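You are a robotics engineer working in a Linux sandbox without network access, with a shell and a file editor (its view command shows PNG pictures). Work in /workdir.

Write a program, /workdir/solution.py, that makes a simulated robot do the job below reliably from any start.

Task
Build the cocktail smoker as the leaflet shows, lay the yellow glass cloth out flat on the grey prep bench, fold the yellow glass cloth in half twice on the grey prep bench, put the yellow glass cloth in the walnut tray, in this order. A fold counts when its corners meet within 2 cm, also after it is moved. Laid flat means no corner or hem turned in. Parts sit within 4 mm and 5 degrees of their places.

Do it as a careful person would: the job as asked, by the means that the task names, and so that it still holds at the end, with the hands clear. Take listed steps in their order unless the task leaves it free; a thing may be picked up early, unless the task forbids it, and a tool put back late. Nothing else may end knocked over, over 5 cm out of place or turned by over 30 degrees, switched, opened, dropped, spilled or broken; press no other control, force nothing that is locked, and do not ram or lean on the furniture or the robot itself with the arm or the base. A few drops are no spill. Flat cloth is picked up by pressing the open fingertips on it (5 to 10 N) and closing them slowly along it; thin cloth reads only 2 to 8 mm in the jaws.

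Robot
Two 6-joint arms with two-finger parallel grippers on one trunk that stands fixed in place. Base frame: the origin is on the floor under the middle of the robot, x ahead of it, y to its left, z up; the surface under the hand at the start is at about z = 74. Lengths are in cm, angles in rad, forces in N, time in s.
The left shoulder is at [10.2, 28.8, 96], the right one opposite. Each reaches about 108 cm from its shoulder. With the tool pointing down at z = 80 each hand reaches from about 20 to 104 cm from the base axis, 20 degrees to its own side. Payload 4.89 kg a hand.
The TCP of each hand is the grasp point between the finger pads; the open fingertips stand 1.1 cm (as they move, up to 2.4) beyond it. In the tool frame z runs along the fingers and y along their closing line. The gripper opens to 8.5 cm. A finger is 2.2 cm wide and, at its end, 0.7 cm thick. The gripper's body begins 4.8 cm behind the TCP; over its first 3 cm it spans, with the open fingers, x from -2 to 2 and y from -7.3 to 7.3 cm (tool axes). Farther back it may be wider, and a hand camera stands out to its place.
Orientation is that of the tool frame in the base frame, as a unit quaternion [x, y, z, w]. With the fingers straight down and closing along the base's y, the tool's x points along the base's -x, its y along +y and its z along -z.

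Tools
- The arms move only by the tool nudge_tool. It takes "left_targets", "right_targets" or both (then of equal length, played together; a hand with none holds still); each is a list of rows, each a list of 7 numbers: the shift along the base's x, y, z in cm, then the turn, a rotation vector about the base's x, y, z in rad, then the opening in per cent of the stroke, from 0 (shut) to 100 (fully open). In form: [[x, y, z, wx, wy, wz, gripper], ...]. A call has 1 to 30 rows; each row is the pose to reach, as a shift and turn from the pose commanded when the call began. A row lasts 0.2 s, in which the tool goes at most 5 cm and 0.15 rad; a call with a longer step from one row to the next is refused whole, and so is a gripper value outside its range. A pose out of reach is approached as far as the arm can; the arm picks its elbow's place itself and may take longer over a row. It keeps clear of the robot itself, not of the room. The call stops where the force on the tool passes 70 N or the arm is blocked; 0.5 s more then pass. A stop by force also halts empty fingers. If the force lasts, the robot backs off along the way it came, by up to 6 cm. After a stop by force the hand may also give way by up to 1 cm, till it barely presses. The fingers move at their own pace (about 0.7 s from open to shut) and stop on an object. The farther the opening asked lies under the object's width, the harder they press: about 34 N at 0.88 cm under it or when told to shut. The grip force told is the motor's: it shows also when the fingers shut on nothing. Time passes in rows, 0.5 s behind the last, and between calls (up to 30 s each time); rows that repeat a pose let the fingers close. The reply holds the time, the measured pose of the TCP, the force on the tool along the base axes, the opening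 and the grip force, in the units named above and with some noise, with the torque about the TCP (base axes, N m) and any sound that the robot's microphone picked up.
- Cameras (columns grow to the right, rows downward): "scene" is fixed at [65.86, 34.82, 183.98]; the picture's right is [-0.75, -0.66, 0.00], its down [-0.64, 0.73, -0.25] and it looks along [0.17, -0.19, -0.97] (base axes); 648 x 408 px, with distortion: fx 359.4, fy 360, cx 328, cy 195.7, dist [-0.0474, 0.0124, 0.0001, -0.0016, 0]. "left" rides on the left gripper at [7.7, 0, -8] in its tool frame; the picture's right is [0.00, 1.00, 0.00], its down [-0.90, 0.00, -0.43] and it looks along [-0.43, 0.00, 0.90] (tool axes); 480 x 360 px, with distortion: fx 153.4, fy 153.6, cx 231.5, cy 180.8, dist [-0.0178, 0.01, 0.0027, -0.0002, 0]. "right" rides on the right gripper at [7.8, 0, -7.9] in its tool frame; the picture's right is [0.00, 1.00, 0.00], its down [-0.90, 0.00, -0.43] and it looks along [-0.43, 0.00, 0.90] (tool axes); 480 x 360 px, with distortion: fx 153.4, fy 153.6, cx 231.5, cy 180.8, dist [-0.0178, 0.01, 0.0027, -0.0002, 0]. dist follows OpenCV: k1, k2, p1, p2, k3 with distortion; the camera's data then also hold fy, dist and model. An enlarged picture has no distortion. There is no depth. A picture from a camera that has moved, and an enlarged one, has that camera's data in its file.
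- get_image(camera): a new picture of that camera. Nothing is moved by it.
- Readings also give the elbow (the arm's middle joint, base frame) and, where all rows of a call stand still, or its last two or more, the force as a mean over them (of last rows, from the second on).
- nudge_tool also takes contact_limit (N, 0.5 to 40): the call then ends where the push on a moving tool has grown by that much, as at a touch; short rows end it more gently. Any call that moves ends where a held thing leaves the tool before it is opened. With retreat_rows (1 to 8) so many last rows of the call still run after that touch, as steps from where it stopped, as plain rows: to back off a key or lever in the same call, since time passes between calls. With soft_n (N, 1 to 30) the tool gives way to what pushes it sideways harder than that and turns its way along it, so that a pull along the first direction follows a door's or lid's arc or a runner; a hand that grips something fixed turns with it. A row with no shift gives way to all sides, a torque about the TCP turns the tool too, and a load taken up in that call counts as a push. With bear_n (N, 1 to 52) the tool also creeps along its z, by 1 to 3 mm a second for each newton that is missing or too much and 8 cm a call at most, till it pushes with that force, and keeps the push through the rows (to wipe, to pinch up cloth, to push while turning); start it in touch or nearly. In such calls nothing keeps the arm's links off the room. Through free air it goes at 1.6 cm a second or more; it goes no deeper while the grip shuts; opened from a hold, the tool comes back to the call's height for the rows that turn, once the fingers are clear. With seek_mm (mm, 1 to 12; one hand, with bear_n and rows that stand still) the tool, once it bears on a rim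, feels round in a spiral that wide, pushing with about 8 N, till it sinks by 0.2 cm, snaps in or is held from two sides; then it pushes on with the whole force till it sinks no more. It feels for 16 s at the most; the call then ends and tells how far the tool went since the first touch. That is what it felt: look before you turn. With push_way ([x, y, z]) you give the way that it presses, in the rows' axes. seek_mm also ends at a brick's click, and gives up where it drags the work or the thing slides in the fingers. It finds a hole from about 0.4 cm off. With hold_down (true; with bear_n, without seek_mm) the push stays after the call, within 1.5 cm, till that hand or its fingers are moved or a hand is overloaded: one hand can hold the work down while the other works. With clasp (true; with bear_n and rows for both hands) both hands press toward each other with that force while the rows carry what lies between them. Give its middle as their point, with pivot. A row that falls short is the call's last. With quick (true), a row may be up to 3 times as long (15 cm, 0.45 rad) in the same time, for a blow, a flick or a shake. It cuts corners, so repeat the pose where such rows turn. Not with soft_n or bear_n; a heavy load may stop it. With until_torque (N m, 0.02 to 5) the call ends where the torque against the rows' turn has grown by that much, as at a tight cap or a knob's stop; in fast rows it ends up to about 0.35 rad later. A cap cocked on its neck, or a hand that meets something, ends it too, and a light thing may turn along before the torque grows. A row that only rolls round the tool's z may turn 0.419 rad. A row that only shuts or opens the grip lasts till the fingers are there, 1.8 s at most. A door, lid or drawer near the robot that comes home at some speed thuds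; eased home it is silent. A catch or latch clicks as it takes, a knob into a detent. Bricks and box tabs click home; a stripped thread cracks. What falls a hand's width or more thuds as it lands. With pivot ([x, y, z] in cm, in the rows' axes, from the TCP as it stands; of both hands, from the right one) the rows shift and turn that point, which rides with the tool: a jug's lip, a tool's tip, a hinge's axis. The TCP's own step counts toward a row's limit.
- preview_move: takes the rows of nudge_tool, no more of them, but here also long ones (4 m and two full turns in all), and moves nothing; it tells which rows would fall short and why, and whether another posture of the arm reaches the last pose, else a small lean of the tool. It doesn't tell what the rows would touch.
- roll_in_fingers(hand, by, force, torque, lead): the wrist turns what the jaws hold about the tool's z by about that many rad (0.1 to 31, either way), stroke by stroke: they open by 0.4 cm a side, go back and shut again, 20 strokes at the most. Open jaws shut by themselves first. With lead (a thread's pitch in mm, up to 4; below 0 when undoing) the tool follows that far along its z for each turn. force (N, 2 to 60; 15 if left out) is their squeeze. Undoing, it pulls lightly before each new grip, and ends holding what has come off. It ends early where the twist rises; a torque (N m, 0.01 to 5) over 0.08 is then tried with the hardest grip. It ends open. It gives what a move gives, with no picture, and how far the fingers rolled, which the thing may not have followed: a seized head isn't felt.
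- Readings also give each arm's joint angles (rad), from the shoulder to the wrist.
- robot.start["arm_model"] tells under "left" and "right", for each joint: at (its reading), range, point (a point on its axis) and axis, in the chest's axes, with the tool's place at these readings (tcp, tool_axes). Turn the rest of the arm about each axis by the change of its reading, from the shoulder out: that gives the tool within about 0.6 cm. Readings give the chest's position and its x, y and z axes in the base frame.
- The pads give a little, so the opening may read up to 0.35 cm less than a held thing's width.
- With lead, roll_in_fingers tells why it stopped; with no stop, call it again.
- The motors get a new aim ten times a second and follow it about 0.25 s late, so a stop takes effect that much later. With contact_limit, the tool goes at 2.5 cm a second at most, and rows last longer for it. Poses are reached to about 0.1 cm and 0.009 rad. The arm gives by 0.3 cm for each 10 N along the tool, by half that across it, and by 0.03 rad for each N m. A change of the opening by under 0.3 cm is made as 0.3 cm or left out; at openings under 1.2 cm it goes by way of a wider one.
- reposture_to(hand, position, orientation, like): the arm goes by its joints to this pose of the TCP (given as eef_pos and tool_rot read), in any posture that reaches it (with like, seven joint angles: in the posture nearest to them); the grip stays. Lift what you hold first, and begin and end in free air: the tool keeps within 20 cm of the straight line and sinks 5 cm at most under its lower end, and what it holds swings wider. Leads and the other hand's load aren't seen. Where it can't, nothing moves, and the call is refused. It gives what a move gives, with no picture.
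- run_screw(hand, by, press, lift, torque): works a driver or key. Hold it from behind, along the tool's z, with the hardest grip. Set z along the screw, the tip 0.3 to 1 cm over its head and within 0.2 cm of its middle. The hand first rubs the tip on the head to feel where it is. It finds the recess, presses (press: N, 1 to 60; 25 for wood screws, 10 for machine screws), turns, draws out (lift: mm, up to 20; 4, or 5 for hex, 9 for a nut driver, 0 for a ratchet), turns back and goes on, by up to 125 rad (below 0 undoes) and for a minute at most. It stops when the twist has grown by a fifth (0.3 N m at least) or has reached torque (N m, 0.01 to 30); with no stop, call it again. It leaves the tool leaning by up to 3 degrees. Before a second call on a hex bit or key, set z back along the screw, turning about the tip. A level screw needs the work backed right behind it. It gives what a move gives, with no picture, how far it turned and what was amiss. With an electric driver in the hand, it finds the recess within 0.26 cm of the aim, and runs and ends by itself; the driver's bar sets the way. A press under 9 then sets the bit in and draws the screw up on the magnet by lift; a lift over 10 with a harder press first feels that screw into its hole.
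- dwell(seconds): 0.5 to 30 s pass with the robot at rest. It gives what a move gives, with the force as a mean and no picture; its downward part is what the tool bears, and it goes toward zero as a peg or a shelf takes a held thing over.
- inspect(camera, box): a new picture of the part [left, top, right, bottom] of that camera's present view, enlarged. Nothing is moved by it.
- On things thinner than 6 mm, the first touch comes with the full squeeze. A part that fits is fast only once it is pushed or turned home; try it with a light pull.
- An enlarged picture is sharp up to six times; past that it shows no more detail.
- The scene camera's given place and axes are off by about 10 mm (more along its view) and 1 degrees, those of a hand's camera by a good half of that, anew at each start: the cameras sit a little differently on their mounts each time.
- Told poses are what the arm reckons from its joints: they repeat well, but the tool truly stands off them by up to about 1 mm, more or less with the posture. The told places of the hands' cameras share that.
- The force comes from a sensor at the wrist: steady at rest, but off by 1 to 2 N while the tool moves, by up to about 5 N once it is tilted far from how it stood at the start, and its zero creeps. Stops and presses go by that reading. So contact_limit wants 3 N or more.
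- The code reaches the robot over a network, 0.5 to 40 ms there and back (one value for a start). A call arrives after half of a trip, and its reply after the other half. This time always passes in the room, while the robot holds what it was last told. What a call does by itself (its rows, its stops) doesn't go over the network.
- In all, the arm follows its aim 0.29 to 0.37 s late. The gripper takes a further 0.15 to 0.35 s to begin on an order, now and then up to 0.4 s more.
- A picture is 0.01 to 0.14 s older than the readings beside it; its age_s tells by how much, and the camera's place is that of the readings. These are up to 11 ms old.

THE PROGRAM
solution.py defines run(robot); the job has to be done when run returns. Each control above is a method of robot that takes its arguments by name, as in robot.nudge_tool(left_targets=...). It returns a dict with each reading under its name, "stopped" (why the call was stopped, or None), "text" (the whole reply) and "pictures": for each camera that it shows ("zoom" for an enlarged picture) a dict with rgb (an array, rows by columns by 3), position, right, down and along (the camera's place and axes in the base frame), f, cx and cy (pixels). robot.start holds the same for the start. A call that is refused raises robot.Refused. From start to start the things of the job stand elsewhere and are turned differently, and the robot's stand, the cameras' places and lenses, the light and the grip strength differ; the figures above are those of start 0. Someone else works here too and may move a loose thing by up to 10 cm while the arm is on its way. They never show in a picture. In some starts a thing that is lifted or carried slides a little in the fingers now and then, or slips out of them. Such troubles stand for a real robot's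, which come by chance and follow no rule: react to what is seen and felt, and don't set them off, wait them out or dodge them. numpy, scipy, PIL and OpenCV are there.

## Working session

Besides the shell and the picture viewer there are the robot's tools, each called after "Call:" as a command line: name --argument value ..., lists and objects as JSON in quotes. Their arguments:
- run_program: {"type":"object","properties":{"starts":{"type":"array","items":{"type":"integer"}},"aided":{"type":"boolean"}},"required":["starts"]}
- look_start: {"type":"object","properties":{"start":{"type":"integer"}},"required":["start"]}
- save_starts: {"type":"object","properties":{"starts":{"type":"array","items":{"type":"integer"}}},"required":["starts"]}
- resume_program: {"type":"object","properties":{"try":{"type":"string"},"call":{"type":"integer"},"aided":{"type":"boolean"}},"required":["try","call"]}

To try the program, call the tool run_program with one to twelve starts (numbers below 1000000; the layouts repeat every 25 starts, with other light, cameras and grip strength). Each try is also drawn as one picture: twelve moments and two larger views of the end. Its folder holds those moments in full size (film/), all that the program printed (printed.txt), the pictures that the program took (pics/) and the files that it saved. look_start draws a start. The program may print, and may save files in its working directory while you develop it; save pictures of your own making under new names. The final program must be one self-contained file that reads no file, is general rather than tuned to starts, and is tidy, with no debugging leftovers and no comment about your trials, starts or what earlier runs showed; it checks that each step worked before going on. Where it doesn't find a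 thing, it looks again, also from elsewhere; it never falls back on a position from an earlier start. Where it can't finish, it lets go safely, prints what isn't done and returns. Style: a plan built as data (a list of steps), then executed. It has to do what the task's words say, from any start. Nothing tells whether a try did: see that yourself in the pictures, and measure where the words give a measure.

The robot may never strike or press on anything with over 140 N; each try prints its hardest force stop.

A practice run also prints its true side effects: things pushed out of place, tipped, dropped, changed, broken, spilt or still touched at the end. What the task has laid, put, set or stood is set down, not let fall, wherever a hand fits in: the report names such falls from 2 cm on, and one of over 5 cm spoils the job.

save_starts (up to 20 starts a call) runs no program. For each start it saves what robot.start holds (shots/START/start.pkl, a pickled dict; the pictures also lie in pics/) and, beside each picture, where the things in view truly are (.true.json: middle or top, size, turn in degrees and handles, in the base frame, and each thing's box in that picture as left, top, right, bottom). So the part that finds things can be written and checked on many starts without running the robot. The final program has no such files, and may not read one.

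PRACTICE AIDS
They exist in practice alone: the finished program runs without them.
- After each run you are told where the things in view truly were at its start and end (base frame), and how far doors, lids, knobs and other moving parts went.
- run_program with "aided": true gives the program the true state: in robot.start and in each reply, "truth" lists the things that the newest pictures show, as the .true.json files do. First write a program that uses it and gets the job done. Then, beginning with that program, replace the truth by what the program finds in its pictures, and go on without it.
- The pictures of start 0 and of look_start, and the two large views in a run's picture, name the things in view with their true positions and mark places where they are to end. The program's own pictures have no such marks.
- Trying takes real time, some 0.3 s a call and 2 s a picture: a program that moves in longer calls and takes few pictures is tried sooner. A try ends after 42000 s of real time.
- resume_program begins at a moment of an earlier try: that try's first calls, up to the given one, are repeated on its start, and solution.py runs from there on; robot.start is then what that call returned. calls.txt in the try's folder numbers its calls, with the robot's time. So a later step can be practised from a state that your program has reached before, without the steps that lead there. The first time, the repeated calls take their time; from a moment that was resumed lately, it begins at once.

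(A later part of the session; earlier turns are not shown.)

```bash
cd /workdir && sed -n 1,420p solution.py
```

```text
"""Builds the cocktail smoker, lays the glass cloth flat, folds it twice and puts it in the tray.

Lengths are in cm, angles in rad, forces in N; places are in the robot's base frame.
"""
from contextlib import suppress
from dataclasses import dataclass, replace
from functools import cached_property
from typing import Callable

import cv2
import numpy as np
from scipy import linalg, ndimage
from scipy.spatial.transform import Rotation

LEFT, RIGHT = HANDS = ("left", "right")
BENCH = 74.0
UP = np.array([0.0, 0.0, 1.0])
ARM_BASE = {LEFT: np.array([6.0, 42.0, 96.0]), RIGHT: np.array([6.0, -42.0, 96.0])}


class Trouble(Exception):
    """A step can't be finished."""


class OutOfReach(Trouble):
    """An arm can't get to a place."""


# ---------------------------------------------------------------- geometry

def vec(*values):
    return np.array(values, float)


def norm(v):
    return np.linalg.norm(v, axis=-1)


def unit(v):
    return v / np.maximum(norm(v), 1e-9)[..., None]


def level(v):
    """The horizontal part of a vector."""
    return vec(v[0], v[1], 0)


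def at_height(point, z):
    return vec(point[0], point[1], z)


def heading(angle):
    return vec(np.cos(angle), np.sin(angle), 0)


def bearing(v):
    return np.arctan2(v[1], v[0])


def wrap(angle, period=2 * np.pi):
    return (angle + period / 2) % period - period / 2


def angle_between(a, b):
    return np.arctan2(norm(np.cross(a, b)), a @ b)


def turn(rotation_vector):
    return Rotation.from_rotvec(rotation_vector).as_matrix()


def swing(a, b):
    """The rotation vector of the shortest turn from direction a to direction b."""
    return unit(np.cross(a, b)) * angle_between(a, b)


def leaning(angle, toward):
    """The unit vector that leans from the vertical by an angle toward a bearing."""
    return np.cos(angle) * UP + np.sin(angle) * heading(toward)


# ---------------------------------------------------------------- pictures

@dataclass
class Picture:
    """A picture without distortion; the columns of axes are its right, down and along."""
    rgb: np.ndarray
    eye: np.ndarray
    axes: np.ndarray
    f: float
    centre: np.ndarray

    @staticmethod
    def of(shot):
        axes = Rotation.from_matrix(np.column_stack([shot[k] for k in ("right", "down", "along")])).as_matrix()
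        return Picture(np.asarray(shot["rgb"]), vec(*shot["position"]), axes, shot["f"], vec(shot["cx"], shot["cy"]))

    def mounted(self, error):
        """The picture with its camera's place corrected by a shift and a turn in its own axes."""
        return replace(self, eye=self.eye + self.axes @ error[:3], axes=self.axes @ turn(error[3:]))

    def pixels(self, points):
        local = (points - self.eye) @ self.axes
        return self.centre + self.f * local[..., :2] / np.maximum(local[..., 2:], 0.1)

    def on_level(self, pixels, z):
        """Where the rays through pixels meet the height z."""
        flat = (np.asarray(pixels, float) - self.centre) / self.f
        rays = np.concatenate([flat, np.ones_like(flat[..., :1])], -1) @ self.axes.T
        return self.eye + rays * (z - self.eye[2]) / rays[..., 2:]

    def shows(self, points):
        pixels = self.pixels(points)
        return ((pixels > 1) & (pixels < np.array(self.rgb.shape[1::-1]) - 2)).all(-1)

    @cached_property
    def edges(self):
        """Thin edges, each as its strength (0 to 1) times the unit vector of twice its bearing."""
        smooth = cv2.GaussianBlur(np.sqrt(self.rgb.astype(np.float32) + 10), (0, 0), 1.0)
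        dx, dy = (cv2.Sobel(smooth, cv2.CV_32F, i, 1 - i) / 8 for i in (1, 0))
        tensor = np.dstack([(dx * dx - dy * dy).mean(2), (2 * dx * dy).mean(2)])
        soft = np.hypot(*(cv2.GaussianBlur(d, (0, 0), 3.5) for d in (dx, dy)))
        crisp = np.sqrt(norm(tensor)) - np.sqrt((soft ** 2).mean(2))
        faint = max(0.04, 4 * np.sqrt(np.median(norm(tensor))))
        dx, dy = ((d * 30 / faint).astype(np.int16) for d in (dx, dy))
        strength = (cv2.Canny(dx, dy, 20, 30, L2gradient=True) > 0) * (crisp / faint - 0.4).clip(0, 1)
        return (unit(tensor) * strength[..., None]).astype(np.float32)

    @cached_property
    def shades(self):
        """Lightness, red over green and green over blue, as logarithms."""
        log = np.log(cv2.GaussianBlur(self.rgb.astype(np.float32), (0, 0), 0.8) + 4)
        return np.dstack([log.mean(2), log[..., 0] - log[..., 1], log[..., 1] - log[..., 2]])

    @cached_property
    def tints(self):
        """The shades against the grey of the bench, for a picture that shows mostly bench."""
        return self.shades - np.median(self.shades[::4, ::4], axis=(0, 1))


def sample(image, pixels):
    """An image's values at a grid of pixels; zero outside it."""
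    return cv2.remap(image, pixels.astype(np.float32), None, cv2.INTER_LINEAR)


def mosaic(plain, tiles):
    """Joins enlarged pictures of one view, at the exposure of that view's plain picture."""
    f = tiles[0].f
    corners = np.array([((vec(*t.rgb.shape[1::-1]) - 1) * k - t.centre) * f / t.f for t in tiles for k in (0, 1)])
    centre = -corners.min(0)
    size = (corners.max(0) + centre).astype(int)
    grid = np.dstack(np.meshgrid(np.arange(size[0]), np.arange(size[1]))) - centre
    joined = sample(plain.rgb.astype(np.float32), grid * plain.f / f + plain.centre)
    for tile in tiles:
        pixels = grid * tile.f / f + tile.centre
        inside = ((pixels >= 0) & (pixels <= vec(*tile.rgb.shape[1::-1]) - 1)).all(-1)
        values = sample(tile.rgb.astype(np.float32), pixels)[inside]
        joined[inside] = values * np.median(joined[inside][::7] / (values[::7] + 1), axis=0)
    return replace(tiles[0], rgb=joined.clip(0, 255).astype(np.uint8), centre=centre)


# ---------------------------------------------------------------- the smoker's parts, and finding them

@dataclass(frozen=True)
class Part:
    """A turned part. Its profile lists corners (radius, height, rounding), up the outside first.
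    From above it shows as a ring or disc (inner radius, outer radius, height) of pixels that have its looks,
    and it counts as found where close pictures show the share proof of its outline.
    Fallen on its side, it rests with its axis at the angle lying from the vertical."""
    name: str
    profile: tuple
    spot: tuple
    looks: Callable
    proof: float
    lying: float = np.pi / 2

    @property
    def height(self):
        return max(corner[1] for corner in self.profile)

    @property
    def radius(self):
        return max(corner[0] for corner in self.profile)

    @cached_property
    def solid(self):
        """Its section, a little thinned, by height and radius in cells of 0.1 mm."""
        mask = np.zeros((1000, 1000), np.uint8)
        cv2.fillPoly(mask, [np.round(100 * np.array(self.profile)[:, :2]).astype(np.int32) + [0, 100]], 1)
        return ndimage.distance_transform_edt(mask) > 2 + 42 * max(corner[2] for corner in self.profile)


@dataclass
class Pose:
    """Where a part is. Support is the share of its outline that the pictures show there, in the direction in
    which they show least; evidence counts the outline's points that are shown against those that are not."""
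    foot: np.ndarray
    axis: np.ndarray
    support: float = 0.0
    evidence: float = -np.inf

    def at(self, height):
        return self.foot + height * self.axis

    @property
    def tilt(self):
        return angle_between(self.axis, UP)


def golden(light, red, yellow):
    return yellow > 0.25


def dark_line(light, red, yellow):
    return (ndimage.grey_closing(light, 9) - light > 0.25) & (yellow < 0.2)


def oaken(light, red, yellow):
    return (red > 0.2) & (yellow > 0.15) & (yellow < 0.6)


def glinting(light, red, yellow):
    contrast = ndimage.maximum_filter(light, 9) - ndimage.minimum_filter(light, 9)
    return (contrast / 0.4).clip(0, 1) * (yellow < 0.06) * (red < 0.06)


def dark_brown(light, red, yellow):
    return (light < -0.3) & (red > 0.06) & (yellow < 0.18)


RING = Part("slate's ring", ((3.28, 0, 0), (3.28, 0.79, 0), (3.1, 0.8, 0), (2.9, 0.56, 0), (2.9, 0, 0)),
            (2.8, 3.4, 2.1), golden, 0.75)
GLASS = Part("glass", ((2.8, 0.08, 0), (2.85, 7.42, 0), (2.61, 7.48, 0), (2.56, 1.0, 0), (0, 1.0, 0), (0, 0, 0)),
             (2.4, 3.0, 8.0), dark_line, 0.4)
TOP = Part("oak top", ((2.45, 0, 0), (2.45, 0.8, 0), (3.6, 0.8, 0), (3.6, 1.8, 0.2), (2.1, 1.82, 0),
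                       (2.1, 4.2, 0.15), (1.42, 4.2, 0), (1.28, 4.02, 0), (1.28, 0, 0)),
           (0, 3.6, 2.7), oaken, 0.55, 2.13)
CUP = Part("burner cup", ((1.05, 0, 0), (1.2, 0.17, 0), (1.2, 1.6, 0), (1.6, 1.58, 0), (1.6, 2.7, 0), (1.33, 2.7, 0),
                          (1.33, 1.9, 0), (1.03, 1.7, 0), (1.03, 0.2, 0), (0, 0.2, 0), (0, 0, 0)),
           (0, 1.6, 2.8), glinting, 0.52, 1.33)
LID = Part("lid", ((2.24, 0, 0), (2.25, 1.96, 0.3), (0, 2.0, 0), (0, 1.3, 0), (1.66, 1.3, 0), (1.66, 0.2, 0),
                   (1.82, 0, 0)),
           (0, 2.3, 1.9), dark_brown, 0.52)


COARSE, FINE = (0.4, 0.2, 0.12), (0.12, 0.06, 0.03)


def outline(part, pose, eye):
    """Points and directions of the part's edges and silhouettes that can be seen from eye, also through glass."""
    toward = eye - pose.foot
    side = unit(np.cross(pose.axis, toward + 1e-6))
    frame = np.column_stack([np.cross(side, pose.axis), side, pose.axis])
    eye = toward @ frame
    points, directions = [], []
    for (radius, z, rounding), (next_radius, next_z, _) in zip(part.profile, part.profile[1:] + part.profile[:1]):
        angles = np.linspace(0, 2 * np.pi, int(20 * radius), endpoint=False)
        radial = np.column_stack([np.cos(angles), np.sin(angles), 0 * angles])
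        along = np.cross(UP, radial)
        core = (radius - rounding) * radial + (z - rounding) * UP
        graze = unit(np.cross(along, eye - core))
        slope = (graze * (radial + UP)).sum(1, keepdims=True)
        points.append(core + rounding * np.where(np.abs(slope) >= 1, graze * np.sign(slope), unit(radial + UP)))
        directions.append(along)
        if abs(next_radius - radius) < 0.1 and radius < eye[0]:
            heights = np.arange(z + 0.15, next_z - 0.1, 0.3)[:, None]
            radii = radius + (next_radius - radius) * (heights - z) / (next_z - z)
            for angle in np.arccos(radius / eye[0]) * vec(1, -1):
                points.append(radii * heading(angle) + heights * UP)
                directions.append(np.tile(UP, (len(heights), 1)))
    points, directions = np.concatenate(points), np.concatenate(directions)
    rays = points[:, None] + unit(eye - points)[:, None] * np.arange(0.1, 8, 0.15)[:, None]
    cells = (100 * np.stack([rays[..., 2] + 1, norm(rays[..., :2])])).astype(int).clip(0, 999)
    seen = ~part.solid[cells[0], cells[1]].any(1) | (part is GLASS)
    return pose.foot + points[seen] @ frame.T, directions[seen] @ frame.T


def edge_offsets(picture, points, directions, blur):
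    """For each point, the direction in which it moves across its edge in the picture,
    how far the picture's edge lies off that way, and how clearly it shows."""
    rays = points - picture.eye
    across = unit(np.cross(directions, rays))
    pixels = picture.pixels(points)
    tangent = unit(picture.pixels(points + 0.01 * directions) - pixels)
    normal = tangent[:, ::-1] * [1, -1]
    pixels_per_cm = ((picture.pixels(points + 0.01 * across) - pixels) * normal).sum(1) / 0.01
    width = max(1.2, blur * np.median(np.abs(pixels_per_cm)))
    steps = np.arange(-int(2.5 * width), int(2.5 * width) + 1)
    edges = sample(picture.edges, pixels[:, None] + steps[:, None] * normal[:, None])
    twice = np.column_stack([normal[:, 0] ** 2 - normal[:, 1] ** 2, 2 * normal[:, 0] * normal[:, 1]])
    agreement = (unit(edges) * twice[:, None]).sum(2).clip(0) ** 4
    weights = norm(edges) * agreement * np.exp(-0.5 * (steps / width) ** 2)
    total = weights.sum(1)
    return across, weights @ steps / (total + 1e-6) / pixels_per_cm, np.minimum(total / 0.6, 1)


def fit(part, pictures, pose, blurs=FINE, tilting=True, floor=0.0):
    """Draws a pose onto the edges in the pictures, from coarse to fine; what lies below floor is hidden."""
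    for blur in np.repeat(blurs, 4):
        middle = pose.at(part.height / 2)
        rows, offsets, weights = [], [], []
        for picture in pictures:
            points, directions = outline(part, pose, picture.eye)
            bare = points[:, 2] > floor
            seen = picture.shows(points) & bare
            if seen.sum() < 0.4 * bare.sum() + 10:
                return Pose(pose.foot, pose.axis)
            across, offset, weight = edge_offsets(picture, points[seen], directions[seen], blur)
            rows.append(np.hstack([across, np.cross(points[seen] - middle, across) * tilting]))
            offsets.append(offset)
            weights.append(weight)
        rows, offsets, weights = (np.concatenate(x) for x in (rows, offsets, weights))
        step = np.linalg.solve(rows.T * weights @ rows + 0.3 * np.eye(6), rows.T * weights @ offsets)
        axis = turn(step[3:]) @ pose.axis
        pose = Pose(middle + step[:3] - axis * part.height / 2, axis)
    across, even = rows[:, :3], 0.03 * len(rows) * np.eye(3)
    support = linalg.eigvalsh(across.T * weights @ across + weights.mean() * even, across.T @ across + even)[0]
    return replace(pose, support=support, evidence=len(rows) * (2 * support - 1))


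CELL = 0.15


def left_bench(height):
    """A grid of points at a height over the part of the bench where the left arm works."""
    x, y = np.meshgrid(np.arange(52, 112, CELL), np.arange(-10, 90, CELL), indexing="ij")
    return np.dstack([x, y, np.full_like(x, BENCH + height)])


def spots(grid, likeness, inner, outer, count):
    """The places within reach where a likeness over a grid forms the best ring or disc, each with how good."""
    r = norm(np.dstack(np.mgrid[-45:46, -45:46])) * CELL
    on, off = (r >= inner) & (r < outer), (r < inner - 0.6) | (r > outer + 0.6) & (r < outer + 1.8)
    response = cv2.filter2D(likeness.astype(np.float32), -1, on / on.sum() - off / off.sum())
    response *= norm((grid - ARM_BASE[LEFT])[..., :2]) < 103
    peaks = (response == ndimage.maximum_filter(response, 25)) & (response > 0.06)
    best = np.argsort(-response[peaks])[:count]
    return zip(grid[peaks][best], response[peaks][best])


def like_places(part, picture):
    """Places that look like the part, each with how much, and the height along the part's axis that shows there."""
    inner, outer, height = part.spot
    grid = left_bench(height)
    likeness = sample(part.looks(*np.moveaxis(picture.tints, 2, 0)).astype(np.float32), picture.pixels(grid))
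    return [(*spot, min(height - 0.5, part.height)) for spot in spots(grid, likeness, inner, outer, 3)]


def changed_places(part, picture, earlier):
    """The same for places where something of the part's size has come or gone since an earlier picture."""
    grid = left_bench(part.radius)
    change = norm(sample(picture.tints, picture.pixels(grid)) - sample(earlier.tints, earlier.pixels(grid)))
    changed = ndimage.binary_closing((change > 0.12) & picture.shows(grid) & earlier.shows(grid), iterations=3)
    return [(*spot, part.height / 2) for spot in spots(grid, changed, 0, max(part.radius, part.height / 2), 6)]


def bare_place(picture):
    """A place with plain bench all round it, handy for the left arm."""
    grid = left_bench(0)
    light, red, yellow = np.moveaxis(sample(picture.tints, picture.pixels(grid)), 2, 0)
    room = CELL * ndimage.distance_transform_edt((np.hypot(red, yellow) < 0.1) & (light > -0.5) & picture.shows(grid))
    merit = np.minimum(room, 11) - 0.1 * norm((grid - vec(74, 50, BENCH)) * [2, 1, 0])
    return grid.reshape(-1, 3)[merit.argmax()]


def attitudes(part):
    """The axes from which a fit starts: standing on either end, also aslant on an edge, and lying."""
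    standing = [UP] + [leaning(0.3, toward) for toward in np.arange(4) * np.pi / 2]
    lying = [leaning(part.lying, toward) for toward in np.arange(12) * np.pi / 6]
    return [UP] if part is RING else standing + [-axis for axis in standing] + lying


def lowest_point(part, pose):
    return min(pose.at(z)[2] - radius * np.sin(pose.tilt) for radius, z, _ in part.profile)


def resting(part, axis, picture, point, height):
    """The part on the bench with that axis, so that the picture shows its axis at that height on point."""
    z = BENCH + 0.45 - lowest_point(part, Pose(-height * axis, axis))
    return Pose(picture.on_level(picture.pixels(point), z) - height * axis, axis)


def best_fit(part, pictures, guesses, floor=0.0):
    """The best pose that the guesses lead to."""
    tilting, blurs = part is not RING, np.array(COARSE) * min(1, part.radius / 2.5)
    rough = sorted((fit(part, pictures, guess, blurs, tilting, floor) for guess in guesses), key=lambda p: -p.evidence)
    return max((fit(part, pictures, pose, FINE, tilting, floor) for pose in rough[:4] + guesses[:1]),
               key=lambda pose: pose.evidence)


def search(part, pictures, earlier=()):
    """Likely poses of a part anywhere on the bench, best first; earlier holds older pictures from the same places."""
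    places = [(picture, *place) for picture in pictures for place in like_places(part, picture)]
    for picture, old in zip(pictures, earlier):
        places += [(picture, *place) for place in changed_places(part, picture, old)]
    found = []
    for picture, point, likeness, height in places:
        if part is RING:
            pose = best_fit(part, [picture], [Pose(point - part.height * UP, UP)])
        else:
            guesses = [resting(part, axis, picture, point, height) for axis in attitudes(part)]
            pose = best_fit(part, [p for p in pictures if p is picture or p.shows(point)], guesses)
        if pose.support > 0.5 * part.proof:
            found.append((pose.support * likeness ** 0.5, pose))
    poses = [pose for _, pose in sorted(found, key=lambda entry: -entry[0])]
    return [pose for i, pose in enumerate(poses) if all(norm(pose.foot - other.foot) > 3 for other in poses[:i])]


def mount_error(pictures, rings):
    """The error of a hand camera's mount that reconciles where its pictures show one and the same ring.
    Also gives the ring's pose and the largest disagreement left, in cm."""
    rows, values = [], []
    for picture, ring in zip(pictures, rings):
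        seen = (ring.at(RING.height) - picture.eye) @ picture.axes
        trust = np.eye(3) - 0.85 * np.outer(unit(seen), unit(seen))
        rows.append(trust @ np.column_stack([np.eye(3), np.cross(np.eye(3), seen).T, -picture.axes.T, seen]))
        values.append(-trust @ (seen + picture.eye @ picture.axes))
    rows, values = np.vstack(rows), np.concatenate(values)
    keep_small = np.diag([0.025] * 3 + [2.0] * 3 + [0] * 3 + [5.0])
    solution = np.linalg.solve(rows.T @ rows + keep_small ** 2, rows.T @ values)
```

```bash
cd /workdir && sed -n 420,1010p solution.py
```

```text
    solution = np.linalg.solve(rows.T @ rows + keep_small ** 2, rows.T @ values)
    return solution[:6], Pose(solution[6:9] - RING.height * UP, UP), np.abs(rows @ solution - values).max()


# ---------------------------------------------------------------- the arms

STROKE = 8.5
FINGERS_DOWN = np.diag([-1.0, 1.0, -1.0])
CLEAR_HEIGHT = BENCH + 20


def finger_length(opening):
    """How far the fingertips stand beyond the TCP."""
    return 2.4 - 1.3 * ((opening - 0.5) / 8) ** 2


@dataclass(frozen=True)
class Aim:
    """A pose of the tool: fingers down, turned by yaw, then leaned by a horizontal rotation vector."""
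    tcp: np.ndarray
    yaw: float = 0.0
    lean: np.ndarray = (0.0, 0.0, 0.0)

    @staticmethod
    def of(tcp, axes, yaw_near=0.0):
        lean = swing(-UP, axes[:, 2])
        yaw = bearing(-turn(-lean) @ axes[:, 0])
        return Aim(tcp, yaw_near + wrap(yaw - yaw_near), lean)

    @cached_property
    def axes(self):
        return turn(self.lean) @ turn(self.yaw * UP) @ FINGERS_DOWN

    def point(self, local):
        return self.tcp + local @ self.axes.T

    def moved(self, shift):
        return replace(self, tcp=self.tcp + shift)

    def raised_to(self, z):
        return self.moved(max(0, z - self.tcp[2]) * UP)

    def rows_to(self, other, pace):
        """How many rows the way to another aim takes at pace cm a row."""
        angle = np.hypot(other.yaw - self.yaw, norm(np.subtract(other.lean, self.lean)))
        return int(np.ceil(max(norm(other.tcp - self.tcp) / pace, angle / 0.12, 1)))

    def toward(self, other, share):
        mix = [(1 - share) * np.asarray(a) + share * np.asarray(b)
               for a, b in ((self.tcp, other.tcp), (self.yaw, other.yaw), (self.lean, other.lean))]
        return Aim(*mix)


def spare_reach(hand, aim):
    """How much farther the arm could stretch, its wrist sink toward the bench, or its fingers swing sideways
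    toward the forearm, with the tool at this aim."""
    fingers, wrist = aim.axes[:, 2], aim.point(vec(0, 0, -24.2)) - ARM_BASE[hand]
    outward = heading(bearing(wrist) + np.arcsin(min(1, 13.4 / norm(wrist[:2]))) * (1 if hand == LEFT else -1))
    sideways = np.cross(UP, outward)
    wrist = wrist - 10 * unit(np.cross(fingers, sideways))
    stretch = 81.7 - np.hypot(wrist @ outward, wrist[2])
    x, _, z = ARM_BASE[hand] + wrist
    return min(stretch, max(z - (BENCH + 10), 47 - x), 20 * (0.78 - abs(fingers @ sideways)))


def within_reach(hand, aim, pivot=0.0, spare=1.0, level_jaws=False):
    """The aim, leaned outward about a point on the tool's axis as little as the arm needs;
    with level_jaws only about the jaws' closing line."""
    pivot = vec(0, 0, pivot)
    outward = np.cross(-UP, unit(level(aim.tcp - ARM_BASE[hand])))
    if level_jaws:
        outward = aim.axes[:, 1] * np.sign(aim.axes[:, 1] @ outward)
    for angle in np.arange(0, 0.8 if level_jaws else 1.2, 0.02):
        axes = turn(angle * outward) @ aim.axes
        leaned = Aim.of(aim.point(pivot) - axes @ pivot, axes, aim.yaw)
        if spare_reach(hand, leaned) > spare:
            return leaned
    raise OutOfReach(f"the {hand} hand can't reach {np.round(aim.tcp)}")


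class Arms:
    """The robot's two hands and their cameras."""

    def __init__(self, robot):
        self.robot = robot
        self.aim, self.opening, self.force = {}, {}, {}
        self.read(robot.start)
        self.grip = dict(self.opening)
        self.mount = {hand: np.zeros(6) for hand in HANDS}
        self.cameras = {}
        for hand in HANDS:
            picture, aim = self.plain(hand), self.aim[hand]
            self.cameras[hand] = replace(picture, eye=(picture.eye - aim.tcp) @ aim.axes,
                                         axes=aim.axes.T @ picture.axes)

    def read(self, reply):
        for hand, sign in zip(HANDS, (1, -1)):
            joints = reply[f"{hand}_joint angles"]
            axes = Rotation.from_quat(reply[f"{hand}_tool_rot"]).as_matrix()
            self.aim[hand] = Aim.of(vec(*reply[f"{hand}_eef_pos"]), axes, sign * (joints[6] - joints[0]))
            self.opening[hand] = reply[f"{hand}_opening"]
            self.force[hand] = vec(*reply.get(f"{hand}_mean force", reply[f"{hand}_contact_force"]))

    def play(self, rows, **options):
        """Plays rows (aim, opening) for each hand named; tells why they were stopped, if they were."""
        for first in range(0, max(map(len, rows.values())), 30):
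            targets, ends = {}, {}
            for hand, all_rows in rows.items():
                start, some_rows = self.aim[hand] if first == 0 else all_rows[first - 1][0], all_rows[first:first + 30]
                targets[f"{hand}_targets"] = [
                    [*map(float, aim.tcp - start.tcp),
                     *map(float, Rotation.from_matrix(aim.axes @ start.axes.T).as_rotvec()),
                     float(np.clip(100 * opening / STROKE, 0, 100))] for aim, opening in some_rows]
                ends[hand], self.grip[hand] = some_rows[-1]
            reply = self.robot.nudge_tool(**targets, **options)
            self.read(reply)
            if reply["stopped"]:
                return reply["stopped"]
            for hand, end in ends.items():
                if "out of reach" in reply["text"] and norm(end.tcp - self.aim[hand].tcp) > 2.5:
                    raise OutOfReach(f"the {hand} hand didn't get to {np.round(end.tcp)}")
        return None

    def follow(self, way, pace=4.0, rest=1, **options):
        """Moves through a list of {hand: aim} at pace cm a row; tells why it was stopped, if it was."""
        last = {hand: self.aim[hand] for hand in way[0]}
        rows = {hand: [] for hand in last}
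        for goals in way:
            count = max(last[hand].rows_to(goal, pace) for hand, goal in goals.items())
            for hand, goal in goals.items():
                rows[hand] += [(last[hand].toward(goal, (i + 1) / count), self.grip[hand]) for i in range(count)]
            last = goals
        return self.play({hand: r + r[-1:] * rest for hand, r in rows.items()}, **options)

    def move(self, hand, *aims, **options):
        return self.follow([{hand: aim} for aim in aims], **options)

    def travel(self, hand, aim, height=CLEAR_HEIGHT, pace=4.0):
        """Goes to an aim over everything lower than the TCP at that height."""
        ends = [within_reach(hand, end.raised_to(height), spare=0.3) for end in (self.aim[hand], aim)]
        return self.move(hand, *ends, aim, pace=pace, rest=2)

    def feel(self, hand, aim, pace, force=4.0):
        """Moves toward an aim till something is touched; tells how far short of it the hand is."""
        self.move(hand, aim, pace=pace, rest=0, contact_limit=force)
        return norm(aim.tcp - self.aim[hand].tcp)

    def jaws(self, opening, *hands):
        self.play({hand: [(self.aim[hand], opening)] for hand in hands})

    def press(self, aims, force, openings):
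        """Bears down with the fingertips while the hands follow {hand: aims} and the jaws those openings."""
        return self.play({hand: list(zip(way, openings)) for hand, way in aims.items()},
                         bear_n=force, push_way=[0, 0, -1])

    def plain(self, hand):
        return Picture.of(self.robot.get_image(camera=hand)["pictures"][hand])

    def zoom(self, hand, box):
        return Picture.of(self.robot.inspect(camera=hand, box=[int(x) for x in box])["pictures"]["zoom"])

    def camera(self, hand):
        """The hand's camera as it stands, without a new picture."""
        camera, aim = self.cameras[hand], self.aim[hand]
        return replace(camera, eye=aim.point(camera.eye), axes=aim.axes @ camera.axes).mounted(self.mount[hand])

    def close_up(self, hand, point, radius):
        """An enlarged picture of what lies within radius of a point."""
        camera = self.camera(hand)
        half = camera.f * radius / max(norm(point - camera.eye) - radius / 2, 1)
        size = vec(*camera.rgb.shape[1::-1])
        middle = camera.pixels(point).clip(20, size - 20)
        return self.zoom(hand, [*(middle - half).clip(0), *np.minimum(middle + half, size)]).mounted(self.mount[hand])

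    def overview(self, hand):
        """A sharp picture of all that the camera sees above the fingers."""
        height, width = self.cameras[hand].rgb.shape[:2]
        tiles = [self.zoom(hand, vec(column, row, column + 1, row + 1) * np.tile([width, height], 2) / 3)
                 for row in range(2) for column in range(3)]
        return mosaic(self.plain(hand), tiles).mounted(self.mount[hand])

    def viewpoint(self, hand, point, distance, toward, slant, pitch, roll=0.0):
        """The aim from which the camera sees a point from that distance, looking toward a bearing at a slant
        from the vertical, with the tool pitched and rolled so much; both slant more where reach is short."""
        for more in np.arange(0, 1, 0.05):
            lean = -(pitch + more) * heading(toward + np.pi / 2) + roll * heading(toward)
            eye = point + distance * leaning(slant + more, toward + np.pi)
            aim = Aim(eye - Aim(eye, toward, lean).axes @ self.cameras[hand].eye, toward, lean)
            if spare_reach(hand, aim) > 1:
                return aim
        raise OutOfReach(f"the {hand} camera can't get near {np.round(point)}")


# ---------------------------------------------------------------- building the smoker

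@dataclass(frozen=True)
class Grip:
    """The width and height at which the jaws hold a part, and how far the fingertips pass that place."""
    width: float
    height: float
    depth: float


@dataclass(frozen=True)
class Fitting:
    """How a part goes onto its base: its foot's height over the base's foot when seated, the grip for that,
    and the grip for the part when it has fallen on its head."""
    part: Part
    base: Part
    seat: float
    grip: Grip
    foot_grip: Grip


FITTINGS = (Fitting(GLASS, RING, 0, Grip(5.72, 5.0, 1.2), Grip(5.66, 2.5, 1.2)),
            Fitting(TOP, GLASS, 6.7, Grip(4.2, 3.2, 0.95), Grip(7.2, 1.3, 0.5)),
            Fitting(CUP, TOP, 2.6, Grip(3.15, 2.15, 0.85), Grip(2.4, 0.5, 0.3)),
            Fitting(LID, CUP, 1.6, Grip(4.47, 1.2, 0.8), Grip(4.47, 0.7, 0.4)))
SLATE_RADIUS, SLATE_THICKNESS = 8.5, 1.4
OVERVIEWS = (Aim(vec(82, 34, 105)), Aim(vec(84, 54, 105)), Aim(vec(82, 22, 104), 1.2), Aim(vec(82, 56, 104), -1.2))
RING_VIEWS = ((24, 0, 0.1, -0.2, 0), (20, -1.5, 0.35, 0.05, 0.25), (20, 1.5, 0.35, 0.05, -0.25),
              (20, 0, 0.7, 0.17, 0), (30, 0, 0, 0, 0))
# The hand behind its fingers, as balls (x, y, z, radius) in the tool frame
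HAND_BODY = np.array([(0, y, -6.6, 2.2) for y in (-5.3, -1.8, 1.8, 5.3)]
                     + [(0, 0, -11, 4.5), (0, 0, -17, 5), (0, 0, -24, 6), (4.5, 0, -9.5, 2.5), (7.7, 0, -9, 2.8)])


def hand_shape(opening):
    """The whole hand as such balls."""
    half, tip = min(opening, STROKE) / 2, finger_length(min(opening, STROKE))
    finger = [(x, half + 0.35, z, 0.4) for x in (-0.8, 0, 0.8) for z in (tip - 0.4, tip - 1.6)]
    finger += [(0, half + 1.0, -2, 1.3), (0, half + 1.6, -4.2, 1.6)]
    return np.vstack([finger, np.multiply(finger, (1, -1, 1, 1)), HAND_BODY])


def distance_to_cylinder(points, pose, radius, height):
    z = (points - pose.foot) @ pose.axis
    r = norm(points - pose.foot - z[:, None] * pose.axis)
    return np.hypot((r - radius).clip(0), (np.abs(z - height / 2) - height / 2).clip(0))


class Smoker:
    """Stacks the smoker's parts on the slate with the left hand."""

    def __init__(self, arms):
        self.arms = arms
        self.poses = {}
        self.first_pictures = self.taken_at = None

    # Seeing

    def overviews(self, aims):
        pictures = []
        for aim in aims:
            self.arms.travel(LEFT, aim)
            pictures.append(self.arms.overview(LEFT))
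        return pictures

    def survey(self):
        """Finds the slate, trues the camera's mount on its ring and notes where the other parts are."""
        for aims in (OVERVIEWS[:2], OVERVIEWS[2:], OVERVIEWS[:2]):
            pictures = self.overviews(aims)
            for ring in search(RING, pictures)[:2]:
                with suppress(OutOfReach):
                    if self.true_camera(ring):
                        self.first_pictures = [picture.mounted(self.arms.mount[LEFT]) for picture in pictures]
                        for part in (GLASS, TOP, CUP, LID):
                            for pose in search(part, self.first_pictures)[:1]:
                                self.poses[part] = pose
                        return
        raise Trouble("the slate wasn't found")

    def true_camera(self, ring):
        pictures, rings = [], []
        point = at_height(ring.foot, BENCH + SLATE_THICKNESS + RING.height)
        for view in RING_VIEWS:
            self.arms.travel(LEFT, self.arms.viewpoint(LEFT, point, *view), BENCH + 13)
            pictures.append(self.arms.close_up(LEFT, point, 6))
            rings += search(RING, pictures[-1:])[:1]
            if len(rings) < len(pictures) or rings[-1].support < RING.proof:
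                return False
        error, ring, disagreement = mount_error(pictures, rings)
        if disagreement < 0.12:
            self.arms.mount[LEFT], self.poses[RING] = error, ring
        return disagreement < 0.12

    def floor_under(self, pose):
        """The height below which a part with this pose is hidden by the parts that it sits in."""
        return max([0] + [other.at(part.height)[2] - 0.3 for part, other in self.poses.items()
                          if norm(level(other.foot - pose.foot)) < 1.5 and other.foot[2] < pose.foot[2] - 1])

    def examine(self, part, guess):
        """The part's pose from two close views of where it is thought to be, or None if it isn't there."""
        middle = guess.at(part.height / 2)
        pictures = []
        for side in (0.7, -0.7) if self.arms.aim[LEFT].yaw > 0 else (-0.7, 0.7):
            aim = self.arms.viewpoint(LEFT, middle, 23 + part.height / 2, side, 0.35, 0.05)
            self.arms.travel(LEFT, within_reach(LEFT, aim.raised_to(self.clear_height())), self.clear_height())
            pictures.append(self.arms.close_up(LEFT, middle, part.radius + part.height / 4 + 1.5))
        turned = [Pose(middle - axis * part.height / 2, axis) for axis in attitudes(part)]
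        perched = [Pose(guess.foot + heading(toward) + 1.2 * UP, UP) for toward in np.arange(6) * np.pi / 3]
        floor = self.floor_under(guess)
        pose = best_fit(part, pictures, [guess, *turned, *perched], floor)
        if pose.tilt < 0.07:
            upright = Pose(pose.at(part.height / 2) - UP * part.height / 2, UP)
            pose = fit(part, pictures, upright, FINE[1:], False, floor)
        return pose if pose.support > part.proof and lowest_point(part, pose) > BENCH - 0.6 else None

    def locate(self, part):
        """Looks where the part was last, then over the whole bench, then over it from elsewhere."""
        for aims in ((), OVERVIEWS[:2], OVERVIEWS[2:], OVERVIEWS[:2]):
            known = [self.poses[part]] if part in self.poses else []
            for guess in known or search(part, self.overviews(aims), self.first_pictures)[:3]:
                with suppress(OutOfReach):
                    if pose := self.examine(part, guess):
                        self.poses[part] = pose
                        return pose
            self.poses.pop(part, None)
        raise Trouble(f"the {part.name} wasn't found")

    def stays(self, part):
        """Whether one more picture from where the hand stands shows the part where it was."""
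        known = self.poses[part]
        picture = self.arms.close_up(LEFT, known.at(part.height / 2), part.radius + part.height / 4 + 1)
        seen = fit(part, [picture], known, (0.2, *FINE), False, self.floor_under(known))
        return seen.support > 0.65 * part.proof and norm(level(seen.foot - known.foot)) < 0.25

    # Planning

    def clear_height(self):
        """The TCP's height at which the hand, with what it holds, passes over all the parts."""
        tops = [max(pose.at(part.height)[2], BENCH + 8.5) for part, pose in self.poses.items()]
        return max(tops + [BENCH + 8.5]) + (4.5 if self.arms.opening[LEFT] > 8 else 9)

    def clearance(self, aim, shape, part):
        """The gap between the hand and the other parts, the bench, and whatever stands behind the parts."""
        points = aim.point(shape[:, :3])
        gaps = [distance_to_cylinder(points, pose, other.radius, other.height)
                for other, pose in self.poses.items() if other is not part]
        slate = Pose(self.poses[RING].at(-SLATE_THICKNESS), UP)
        back = max(100, self.poses[part].at(part.height / 2)[0] + 7)
        gaps += [distance_to_cylinder(points, slate, SLATE_RADIUS, SLATE_THICKNESS) + 0.8,
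                 points[:, 2] - BENCH + 0.8, back - points[:, 0]]
        return (np.array(gaps) - shape[:, 3]).min()

    def plan_grasp(self, part, grip, pose):
        """The aim that takes the part across its axis, as nearly from its head as reach and neighbours allow.
        A fallen part is best taken so that the camera comes on top when the part is turned upright."""
        across = unit(np.cross(pose.axis, heading(bearing(pose.axis) + 1e-3) if abs(pose.axis[2]) > 0.88 else UP))
        choices = []
        for spin in np.arange(48) * np.pi / 24:
            closing = turn(spin * pose.axis) @ across
            for skew in np.arange(-22, 23) * 0.14 if abs(closing[2]) < 0.4 else ():
                fingers = turn(skew * closing) @ -pose.axis
                if angle_between(fingers, -UP) > 0.72:
                    continue
                tcp = pose.at(grip.height) + (grip.depth - finger_length(grip.width)) * fingers
                aim = Aim.of(tcp, np.column_stack([np.cross(closing, fingers), closing, fingers]))
                if abs(aim.yaw) > 2.4 or min(spare_reach(LEFT, aim), spare_reach(LEFT, aim.moved(-5 * fingers))) < 0.5:
                    continue
                gap = self.clearance(aim, hand_shape(grip.width + 2), part)
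                cost = 3 * abs(skew) + 12 * max(0, abs(skew) - 1.2) + 12 * max(0, -skew - 0.7)
                cost += 1.5 * norm(aim.lean) + 8 * norm(aim.lean) ** 3 + 0.3 * abs(aim.yaw)
                cost += 4 * abs(closing[2]) + 30 * closing[2] ** 2 + 2 * max(0, 1.5 - gap) ** 2
                if gap > 0:
                    choices.append((cost, aim))
        return min(choices, key=lambda choice: choice[0], default=(0, None))[1]

    def seat_of(self, fitting):
        return self.poses[fitting.base].at(fitting.seat)

    def plan_setting(self, part, held, middle, tilt):
        """The aim that has the held part's middle at a point and its axis so tilted, if the hand can do that;
        held is the part's pose in the tool frame. A part on its side is best laid with its head to the robot."""
        now = self.arms.aim[LEFT]
        skew = np.arctan2(held.axis[0], -held.axis[2])
        pitch = skew - np.sign(skew) * tilt
        choices = []
        for yaw in wrap(now.yaw + np.arange(24) * np.pi / 12) if abs(pitch) < 1.5 else ():
            aim = Aim(middle, yaw, pitch * heading(yaw + np.pi / 2))
            aim = aim.moved(-aim.axes @ held.at(part.height / 2))
            gap = self.clearance(aim, HAND_BODY, part)
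            if abs(yaw) < 2.6 and gap > 1.5 and min(spare_reach(LEFT, aim), spare_reach(LEFT, aim.moved(5 * UP))) > 2:
                cost = 0.2 * abs(yaw - now.yaw) + 0.25 * abs(yaw) - 1.5 * aim.axes[0, 2] + 2 / gap
                choices.append((cost + 3 * max(0, (aim.axes @ held.axis)[0]), aim))
        return min(choices, key=lambda choice: choice[0], default=(0, None))[1]

    # Handling

    def holds(self, grip):
        return abs(self.arms.opening[LEFT] - grip.width) < 0.45

    def let_go(self, opening):
        """Opens the jaws and draws the fingers back from between the parts."""
        arms = self.arms
        arms.jaws(opening, LEFT)
        away = unit(UP - arms.aim[LEFT].axes[:, 2])
        arms.move(LEFT, within_reach(LEFT, arms.aim[LEFT].moved(6 * away), spare=0.2), pace=2)
        arms.jaws(STROKE, LEFT)

    def pick(self, part, grip, pose, sure):
        """Takes the part and lifts it a little; gives its pose in the tool frame, or None if it wasn't got.
        Unless its place is sure, pictures on the way have to show it there."""
        arms, opening = self.arms, min(STROKE, grip.width + 2)
        aim = self.plan_grasp(part, grip, pose)
        if aim is None:
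            del self.poses[part]
            return None
        back = -aim.axes[:, 2]
        arms.travel(LEFT, aim.moved(5 * back), self.clear_height())
        arms.jaws(opening, LEFT)
        if (sure or self.stays(part)) and arms.feel(LEFT, aim, 0.5) < 0.8 and (sure or self.stays(part)):
            if norm(aim.tcp - arms.aim[LEFT].tcp) > 0.25:
                arms.move(LEFT, arms.aim[LEFT].moved(0.3 * back))
            arms.jaws(0, LEFT)
            if self.holds(grip):
                aim = self.taken_at = arms.aim[LEFT]
                arms.move(LEFT, aim.moved(1.5 * UP), pace=0.8, rest=0)
                foot, axis = (pose.foot - aim.tcp) @ aim.axes, pose.axis @ aim.axes
                middle, axis = (foot + grip.height * axis) * [1, 0, 1], unit(axis * [1, 0, 1])
                return Pose(middle - grip.height * axis, axis)
        self.let_go(opening)
        return None

    def carry(self, part, grip, held, aim):
        """Carries the part over all the others to an aim; tells whether it is still held."""
        others = [pose.at(other.height)[2] for other, pose in self.poses.items() if other is not part]
        if self.holds(grip):
            height = max(others) + 2 + norm(held.foot) + part.radius * abs(held.axis[0])
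            self.arms.travel(LEFT, aim, height, pace=3)
        return self.holds(grip)

    def place(self, fitting, held):
        """Carries the part to its base and lowers it till it bears there; a slip ends this early.
        Tells whether that can be done with the part as it sits in the fingers."""
        arms, part, base, grip = self.arms, fitting.part, fitting.base, fitting.grip
        mouth, sure = base.height - fitting.seat, False
        for _ in range(4):
            aim = self.plan_setting(part, held, self.seat_of(fitting) + part.height / 2 * UP, 0)
            if aim is None:
                return False
            upright = norm(aim.lean) < 0.5
            if not self.carry(part, grip, held, aim.moved((mouth + 2.5) * UP + 7 * upright * heading(aim.yaw))):
                return True
            if sure or not upright or self.stays(base):
                break
            sure = norm(self.poses[base].foot - self.locate(base).foot) < 0.25
        else:
            return False
        arms.move(LEFT, aim.moved((mouth + 2.5) * UP), aim.moved((mouth + 1.2) * UP), pace=2, rest=2)
        if self.holds(grip):
            arms.move(LEFT, aim.moved((mouth + 0.8) * UP), rest=2)
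            short = arms.feel(LEFT, aim.moved(-0.4 * UP), 0.2) - 0.4
            # A part that has slid along upright fingers still finds its seat; along slanted ones it misses it
            if not upright and not -0.3 < short < 0.85 * mouth:
                return False
            self.poses[part] = Pose(self.seat_of(fitting), UP)
            self.let_go(grip.width + 1.6)
        return True

    def set_aside(self, part, grip, held):
        """Stands a part that can't be seated with this grip on the bench, or lays it there, to be taken anew."""
        arms, place = self.arms, bare_place(self.first_pictures[0])
        aim = (self.plan_setting(part, held, place + part.height / 2 * UP, 0)
               or self.plan_setting(part, held, place + part.radius * UP, np.pi / 2))
        if aim is None:
            raise Trouble(f"the {part.name} can't be turned over")
        if self.carry(part, grip, held, aim.moved(3 * UP)):
            arms.feel(LEFT, aim.moved(-0.4 * UP), 0.3)
            self.poses[part] = Pose(aim.point(held.foot), aim.axes @ held.axis)
            self.let_go(min(STROKE, grip.width + 1.6))

    def put_back(self):
        """Sets a part that is still in the hand down where it was taken."""
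        arms = self.arms
        if arms.grip[LEFT] == 0 and arms.opening[LEFT] > 2:
            arms.travel(LEFT, self.taken_at.moved(2 * UP), self.clear_height(), pace=3)
            arms.feel(LEFT, self.taken_at.moved(-0.4 * UP), 0.3)
            self.let_go(min(STROKE, arms.opening[LEFT] + 1.6))

    def is_seated(self, fitting, pose):
        offset = pose.foot - self.seat_of(fitting)
        return norm(offset[:2]) < 0.35 and abs(offset[2]) < 0.3 and pose.tilt < 0.07

    def add(self, fitting):
        """Puts a part on its base, and again till it is seen to sit there."""
        part, pose = fitting.part, None
        for _ in range(9):
            last, pose = pose, self.locate(part)
            if self.is_seated(fitting, pose):
                return
            grip = fitting.foot_grip if pose.tilt > 2.4 else fitting.grip
            held = self.pick(part, grip, pose, sure=last is not None and norm(pose.foot - last.foot) < 0.4)
            if held and not (grip is fitting.grip and self.place(fitting, held)):
                self.set_aside(part, grip, held)
            self.arms.jaws(STROKE, LEFT)
        raise Trouble(f"the {part.name} doesn't sit on the {fitting.base.name}")


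# ---------------------------------------------------------------- seeing the cloth and the tray

CLOTH = vec(39.5, 27.3)
TRAY, TRAY_SEEN_AT = vec(31.0, 25.0), BENCH + 2
QUADRANTS = np.array([(1, 1), (-1, 1), (-1, -1), (1, -1)])


@dataclass(frozen=True)
class Box:
    """A rectangle on the bench; its long side, size[0], runs along its bearing."""
    middle: np.ndarray
    bearing: float
    size: np.ndarray

    @property
    def axes(self):
        return np.array([heading(self.bearing), heading(self.bearing + np.pi / 2)])

    @property
    def corners(self):
        return self.middle + QUADRANTS * self.size / 2 @ self.axes

    def excess(self, points):
        """How far points lie outside the rectangle; below zero inside it."""
        return (np.abs((points - self.middle) @ self.axes.T) - self.size / 2).max(-1)


@dataclass(frozen=True)
class Corner:
    """A corner of an outline, the bearing into the cloth there, and how unlike a hemmed corner it is."""
    point: np.ndarray
    inward: float
    flaw: float


@dataclass(frozen=True)
class Outline:
    """The cloth's outline from above, as evenly spaced points in anticlockwise order."""
    rim: np.ndarray
    SPACING = 0.1

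    @staticmethod
    def through(points):
        points = ndimage.gaussian_filter1d(points, 1.0, axis=0, mode="wrap")
        points = np.vstack([points, points[:1]])
        run = np.concatenate([[0], np.cumsum(norm(np.diff(points, axis=0)))])
        steps = np.arange(0, run[-1], Outline.SPACING)
        outline = Outline(np.column_stack([np.interp(steps, run, values) for values in points.T]))
        return outline if outline.area > 0 else Outline(outline.rim[::-1])

    @cached_property
    def area(self):
        return np.cross(self.rim, np.roll(self.rim, -1, 0))[:, 2].sum() / 2

    @cached_property
    def box(self):
        """The rectangle along which most of the outline runs."""
        steps = np.roll(self.rim, -10, 0) - np.roll(self.rim, 10, 0)
        outward = bearing(steps.T) - np.pi / 2
        angle = np.angle(np.exp(4j * outward).sum()) / 4
        sides = np.round((outward - angle) / (np.pi / 2)) % 4
        normals = [heading(angle + side * np.pi / 2) for side in range(4)]
        reach = vec(*(np.median(self.rim[sides == side] @ normal) for side, normal in enumerate(normals)))
        size = reach[:2] + reach[2:]
        lengthwise = wrap(angle + np.pi / 2 * size.argmax(), np.pi)
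        return Box(reach @ normals / 2 + BENCH * UP, lengthwise, np.sort(size)[::-1])

    @cached_property
    def misfit(self):
        """How far the outline strays from its box at the most, or stays away from a corner of it."""
        return max(np.abs(self.box.excess(self.rim)).max(), norm(self.box.corners[:, None] - self.rim).min(1).max())

    def bends(self):
        """For each sharp bend: where its straightened sides meet, their directions, and how crooked they are."""
        count = len(self.rim)
        back, on = (np.roll(self.rim, steps, 0) - self.rim for steps in (25, -25))
        angles = np.arctan2(np.cross(on, back)[:, 2], (on * back).sum(1)) % (2 * np.pi)
        for i in np.flatnonzero((angles == ndimage.minimum_filter1d(angles, 30, mode="wrap")) & (angles < 2.3)):
            runs = [self.rim[(i + sign * np.arange(5, 33)) % count] for sign in (-1, 1)]
            middles = [run.mean(0) for run in runs]
            sides = [unit(np.linspace(-1, 1, len(run)) @ run) for run in runs]
            crooked = max(np.cross(run, side)[:, 2].std() for run, side in zip(runs, sides))
            sine = np.cross(*sides)[2]
            if sine < -0.5:
                yield middles[0] + sides[0] * np.cross(middles[1] - middles[0], sides[1])[2] / sine, sides, crooked


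class TopView:
    """A picture redrawn as a map of one level over the bench."""
    CELL = 0.15
    X, Y = np.arange(48, 112, CELL), np.arange(-70, 70, CELL)
```

```bash
cd /workdir && for s in 3003 3009; do ls runs/091_start$s/pics/*.png | xargs -n1 basename | tr '\n' ' '; echo; done; ls dev
```

```text
000_left.png 000_right.png 000_scene.png 001_left.png 002_right.png 006_zoom.png 007_zoom.png 008_zoom.png 009_zoom.png 010_zoom.png 011_zoom.png 012_left.png 014_zoom.png 015_zoom.png 016_zoom.png 017_zoom.png 018_zoom.png 019_zoom.png 020_left.png 023_zoom.png 025_zoom.png 028_zoom.png 030_zoom.png 033_zoom.png 036_zoom.png 038_zoom.png 042_zoom.png 049_zoom.png 052_zoom.png 054_zoom.png 055_zoom.png 056_zoom.png 057_zoom.png 058_zoom.png 059_zoom.png 060_left.png 063_zoom.png 064_zoom.png 065_zoom.png 066_zoom.png 067_zoom.png 068_zoom.png 069_left.png 072_zoom.png 074_zoom.png 078_zoom.png 080_zoom.png 085_zoom.png 096_zoom.png 099_zoom.png 101_zoom.png 104_zoom.png 107_zoom.png 110_zoom.png 114_zoom.png 125_zoom.png 127_zoom.png 129_zoom.png 132_zoom.png 135_zoom.png 138_zoom.png 151_zoom.png 154_zoom.png 156_zoom.png 158_zoom.png 162_zoom.png 164_zoom.png 168_zoom.png 178_zoom.png 181_zoom.png 184_zoom.png 185_zoom.png 186_zoom.png 187_zoom.png 188_zoom.png 189_zoom.png 190_zoom.png 191_left.png 194_zoom.png 205_zoom.png 225_zoom.png 234_zoom.png 244_zoom.png 254_zoom.png 277_zoom.png 287_zoom.png 310_zoom.png 320_zoom.png 329_zoom.png 338_zoom.png 348_zoom.png 359_zoom.png 368_zoom.png 378_zoom.png 387_zoom.png 396_zoom.png 402_zoom.png 404_zoom.png 415_zoom.png 424_right.png 431_zoom.png 
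000_left.png 000_right.png 000_scene.png 001_left.png 002_right.png 006_zoom.png 007_zoom.png 008_zoom.png 009_zoom.png 010_zoom.png 011_zoom.png 012_left.png 014_zoom.png 015_zoom.png 016_zoom.png 017_zoom.png 018_zoom.png 019_zoom.png 020_left.png 023_zoom.png 025_zoom.png 028_zoom.png 030_zoom.png 033_zoom.png 036_zoom.png 038_zoom.png 042_zoom.png 044_zoom.png 049_zoom.png 061_zoom.png 063_zoom.png 066_zoom.png 068_zoom.png 072_zoom.png 074_zoom.png 081_zoom.png 084_zoom.png 086_zoom.png 087_zoom.png 088_zoom.png 089_zoom.png 090_zoom.png 091_zoom.png 092_left.png 095_zoom.png 096_zoom.png 097_zoom.png 098_zoom.png 099_zoom.png 100_zoom.png 101_left.png 104_zoom.png 106_zoom.png 110_zoom.png 112_zoom.png 124_zoom.png 126_zoom.png 129_zoom.png 132_zoom.png 145_zoom.png 148_zoom.png 150_zoom.png 152_zoom.png 156_zoom.png 158_zoom.png 162_zoom.png 172_zoom.png 175_zoom.png 177_zoom.png 179_zoom.png 182_zoom.png 185_zoom.png 189_zoom.png 199_zoom.png 201_zoom.png 204_zoom.png 205_zoom.png 206_zoom.png 207_zoom.png 208_zoom.png 209_zoom.png 210_zoom.png 211_left.png 215_zoom.png 225_zoom.png 244_zoom.png 254_zoom.png 278_zoom.png 287_zoom.png 310_zoom.png 320_zoom.png 330_zoom.png 338_zoom.png 348_zoom.png 359_zoom.png 368_zoom.png 377_zoom.png 383_zoom.png 385_zoom.png 396_zoom.png 405_right.png 412_zoom.png 
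b.sh
caps.py
cl.py
data.py
dbg.py
dbg2.py
e1.py
e10.py
e11.py
e12.py
e13.py
e2.py
e3.py
e4.py
e5.py
e6.py
e7.py
e8.py
e9.py
errs.pkl
f2.pkl
f_view_slide.txt
far.pkl
final.sh
g_cloth_052.txt
g_cloth_midline.txt
g_cloth_old.txt
g_cloth_slide.txt
ik.py
lay.py
lib.py
mk.sh
mont.py
mount_11.pkl
mount_12.pkl
mount_13.pkl
mount_14.pkl
mount_15.pkl
mount_16.pkl
mount_17.pkl
mount_18.pkl
mount_19.pkl
mount_3.pkl
mount_7.pkl
mount_9.pkl
par.json
parA.json
pv.sh
r1.py
r10.py
r11.py
r12.py
r13.py
r14.py
r15.py
r16.py
r17.py
r18.py
r19.py
r2.py
r20.py
r21.py
r22.py
r23.py
r24.py
r25.py
r26.py
r3.py
r4.py
r5.py
r6.py
r7.py
r8.py
r9.py
s1.py
s2.py
src_075
src_085
src_086
src_087
src_090
state_0.pkl
state_1.pkl
state_10.pkl
state_1001.pkl
state_1002.pkl
state_1003.pkl
state_1004.pkl
state_1005.pkl
state_1010.pkl
state_1014.pkl
state_1016.pkl
state_1020.pkl
state_109.pkl
state_11.pkl
state_12.pkl
state_13.pkl
state_14.pkl
state_15.pkl
state_16.pkl
state_17.pkl
state_18.pkl
state_19.pkl
state_2.pkl
state_20.pkl
state_2010.pkl
state_2011.pkl
state_2012.pkl
state_2013.pkl
state_2015.pkl
state_2017.pkl
state_2018.pkl
state_2019.pkl
state_2022.pkl
state_2023.pkl
state_2024.pkl
state_21.pkl
state_2100.pkl
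state_2103.pkl
state_2106.pkl
state_2107.pkl
state_2109.pkl
state_2111.pkl
state_2112.pkl
state_2115.pkl
state_2117.pkl
state_2121.pkl
state_2122.pkl
state_2124.pkl
state_22.pkl
state_2201.pkl
state_2202.pkl
state_2204.pkl
state_2205.pkl
state_2208.pkl
state_2210.pkl
state_2213.pkl
state_2214.pkl
state_2216.pkl
state_2218.pkl
state_2220.pkl
state_2223.pkl
state_23.pkl
state_24.pkl
state_3.pkl
state_4.pkl
state_5.pkl
state_6.pkl
state_7.pkl
state_8.pkl
state_9.pkl
sum.sh
t1.py
t10.py
t11.py
t12.py
t13.py
t14.py
t15.py
t16.py
t17.py
t18.py
t2.py
t3.py
t30.py
t31.py
t32.py
t33.py
t34.py
t35.py
t4.py
t5.py
t6.py
t7.py
t8.py
t9.py
tk.py
tv.py
tz.py
u0.py
u1.py
u10.py
u11.py
u12.py
u13.py
u14.py
u2.py
u3.py
u4.py
u5.py
u6.py
u7.py
u8.py
u9.py
v.py
```

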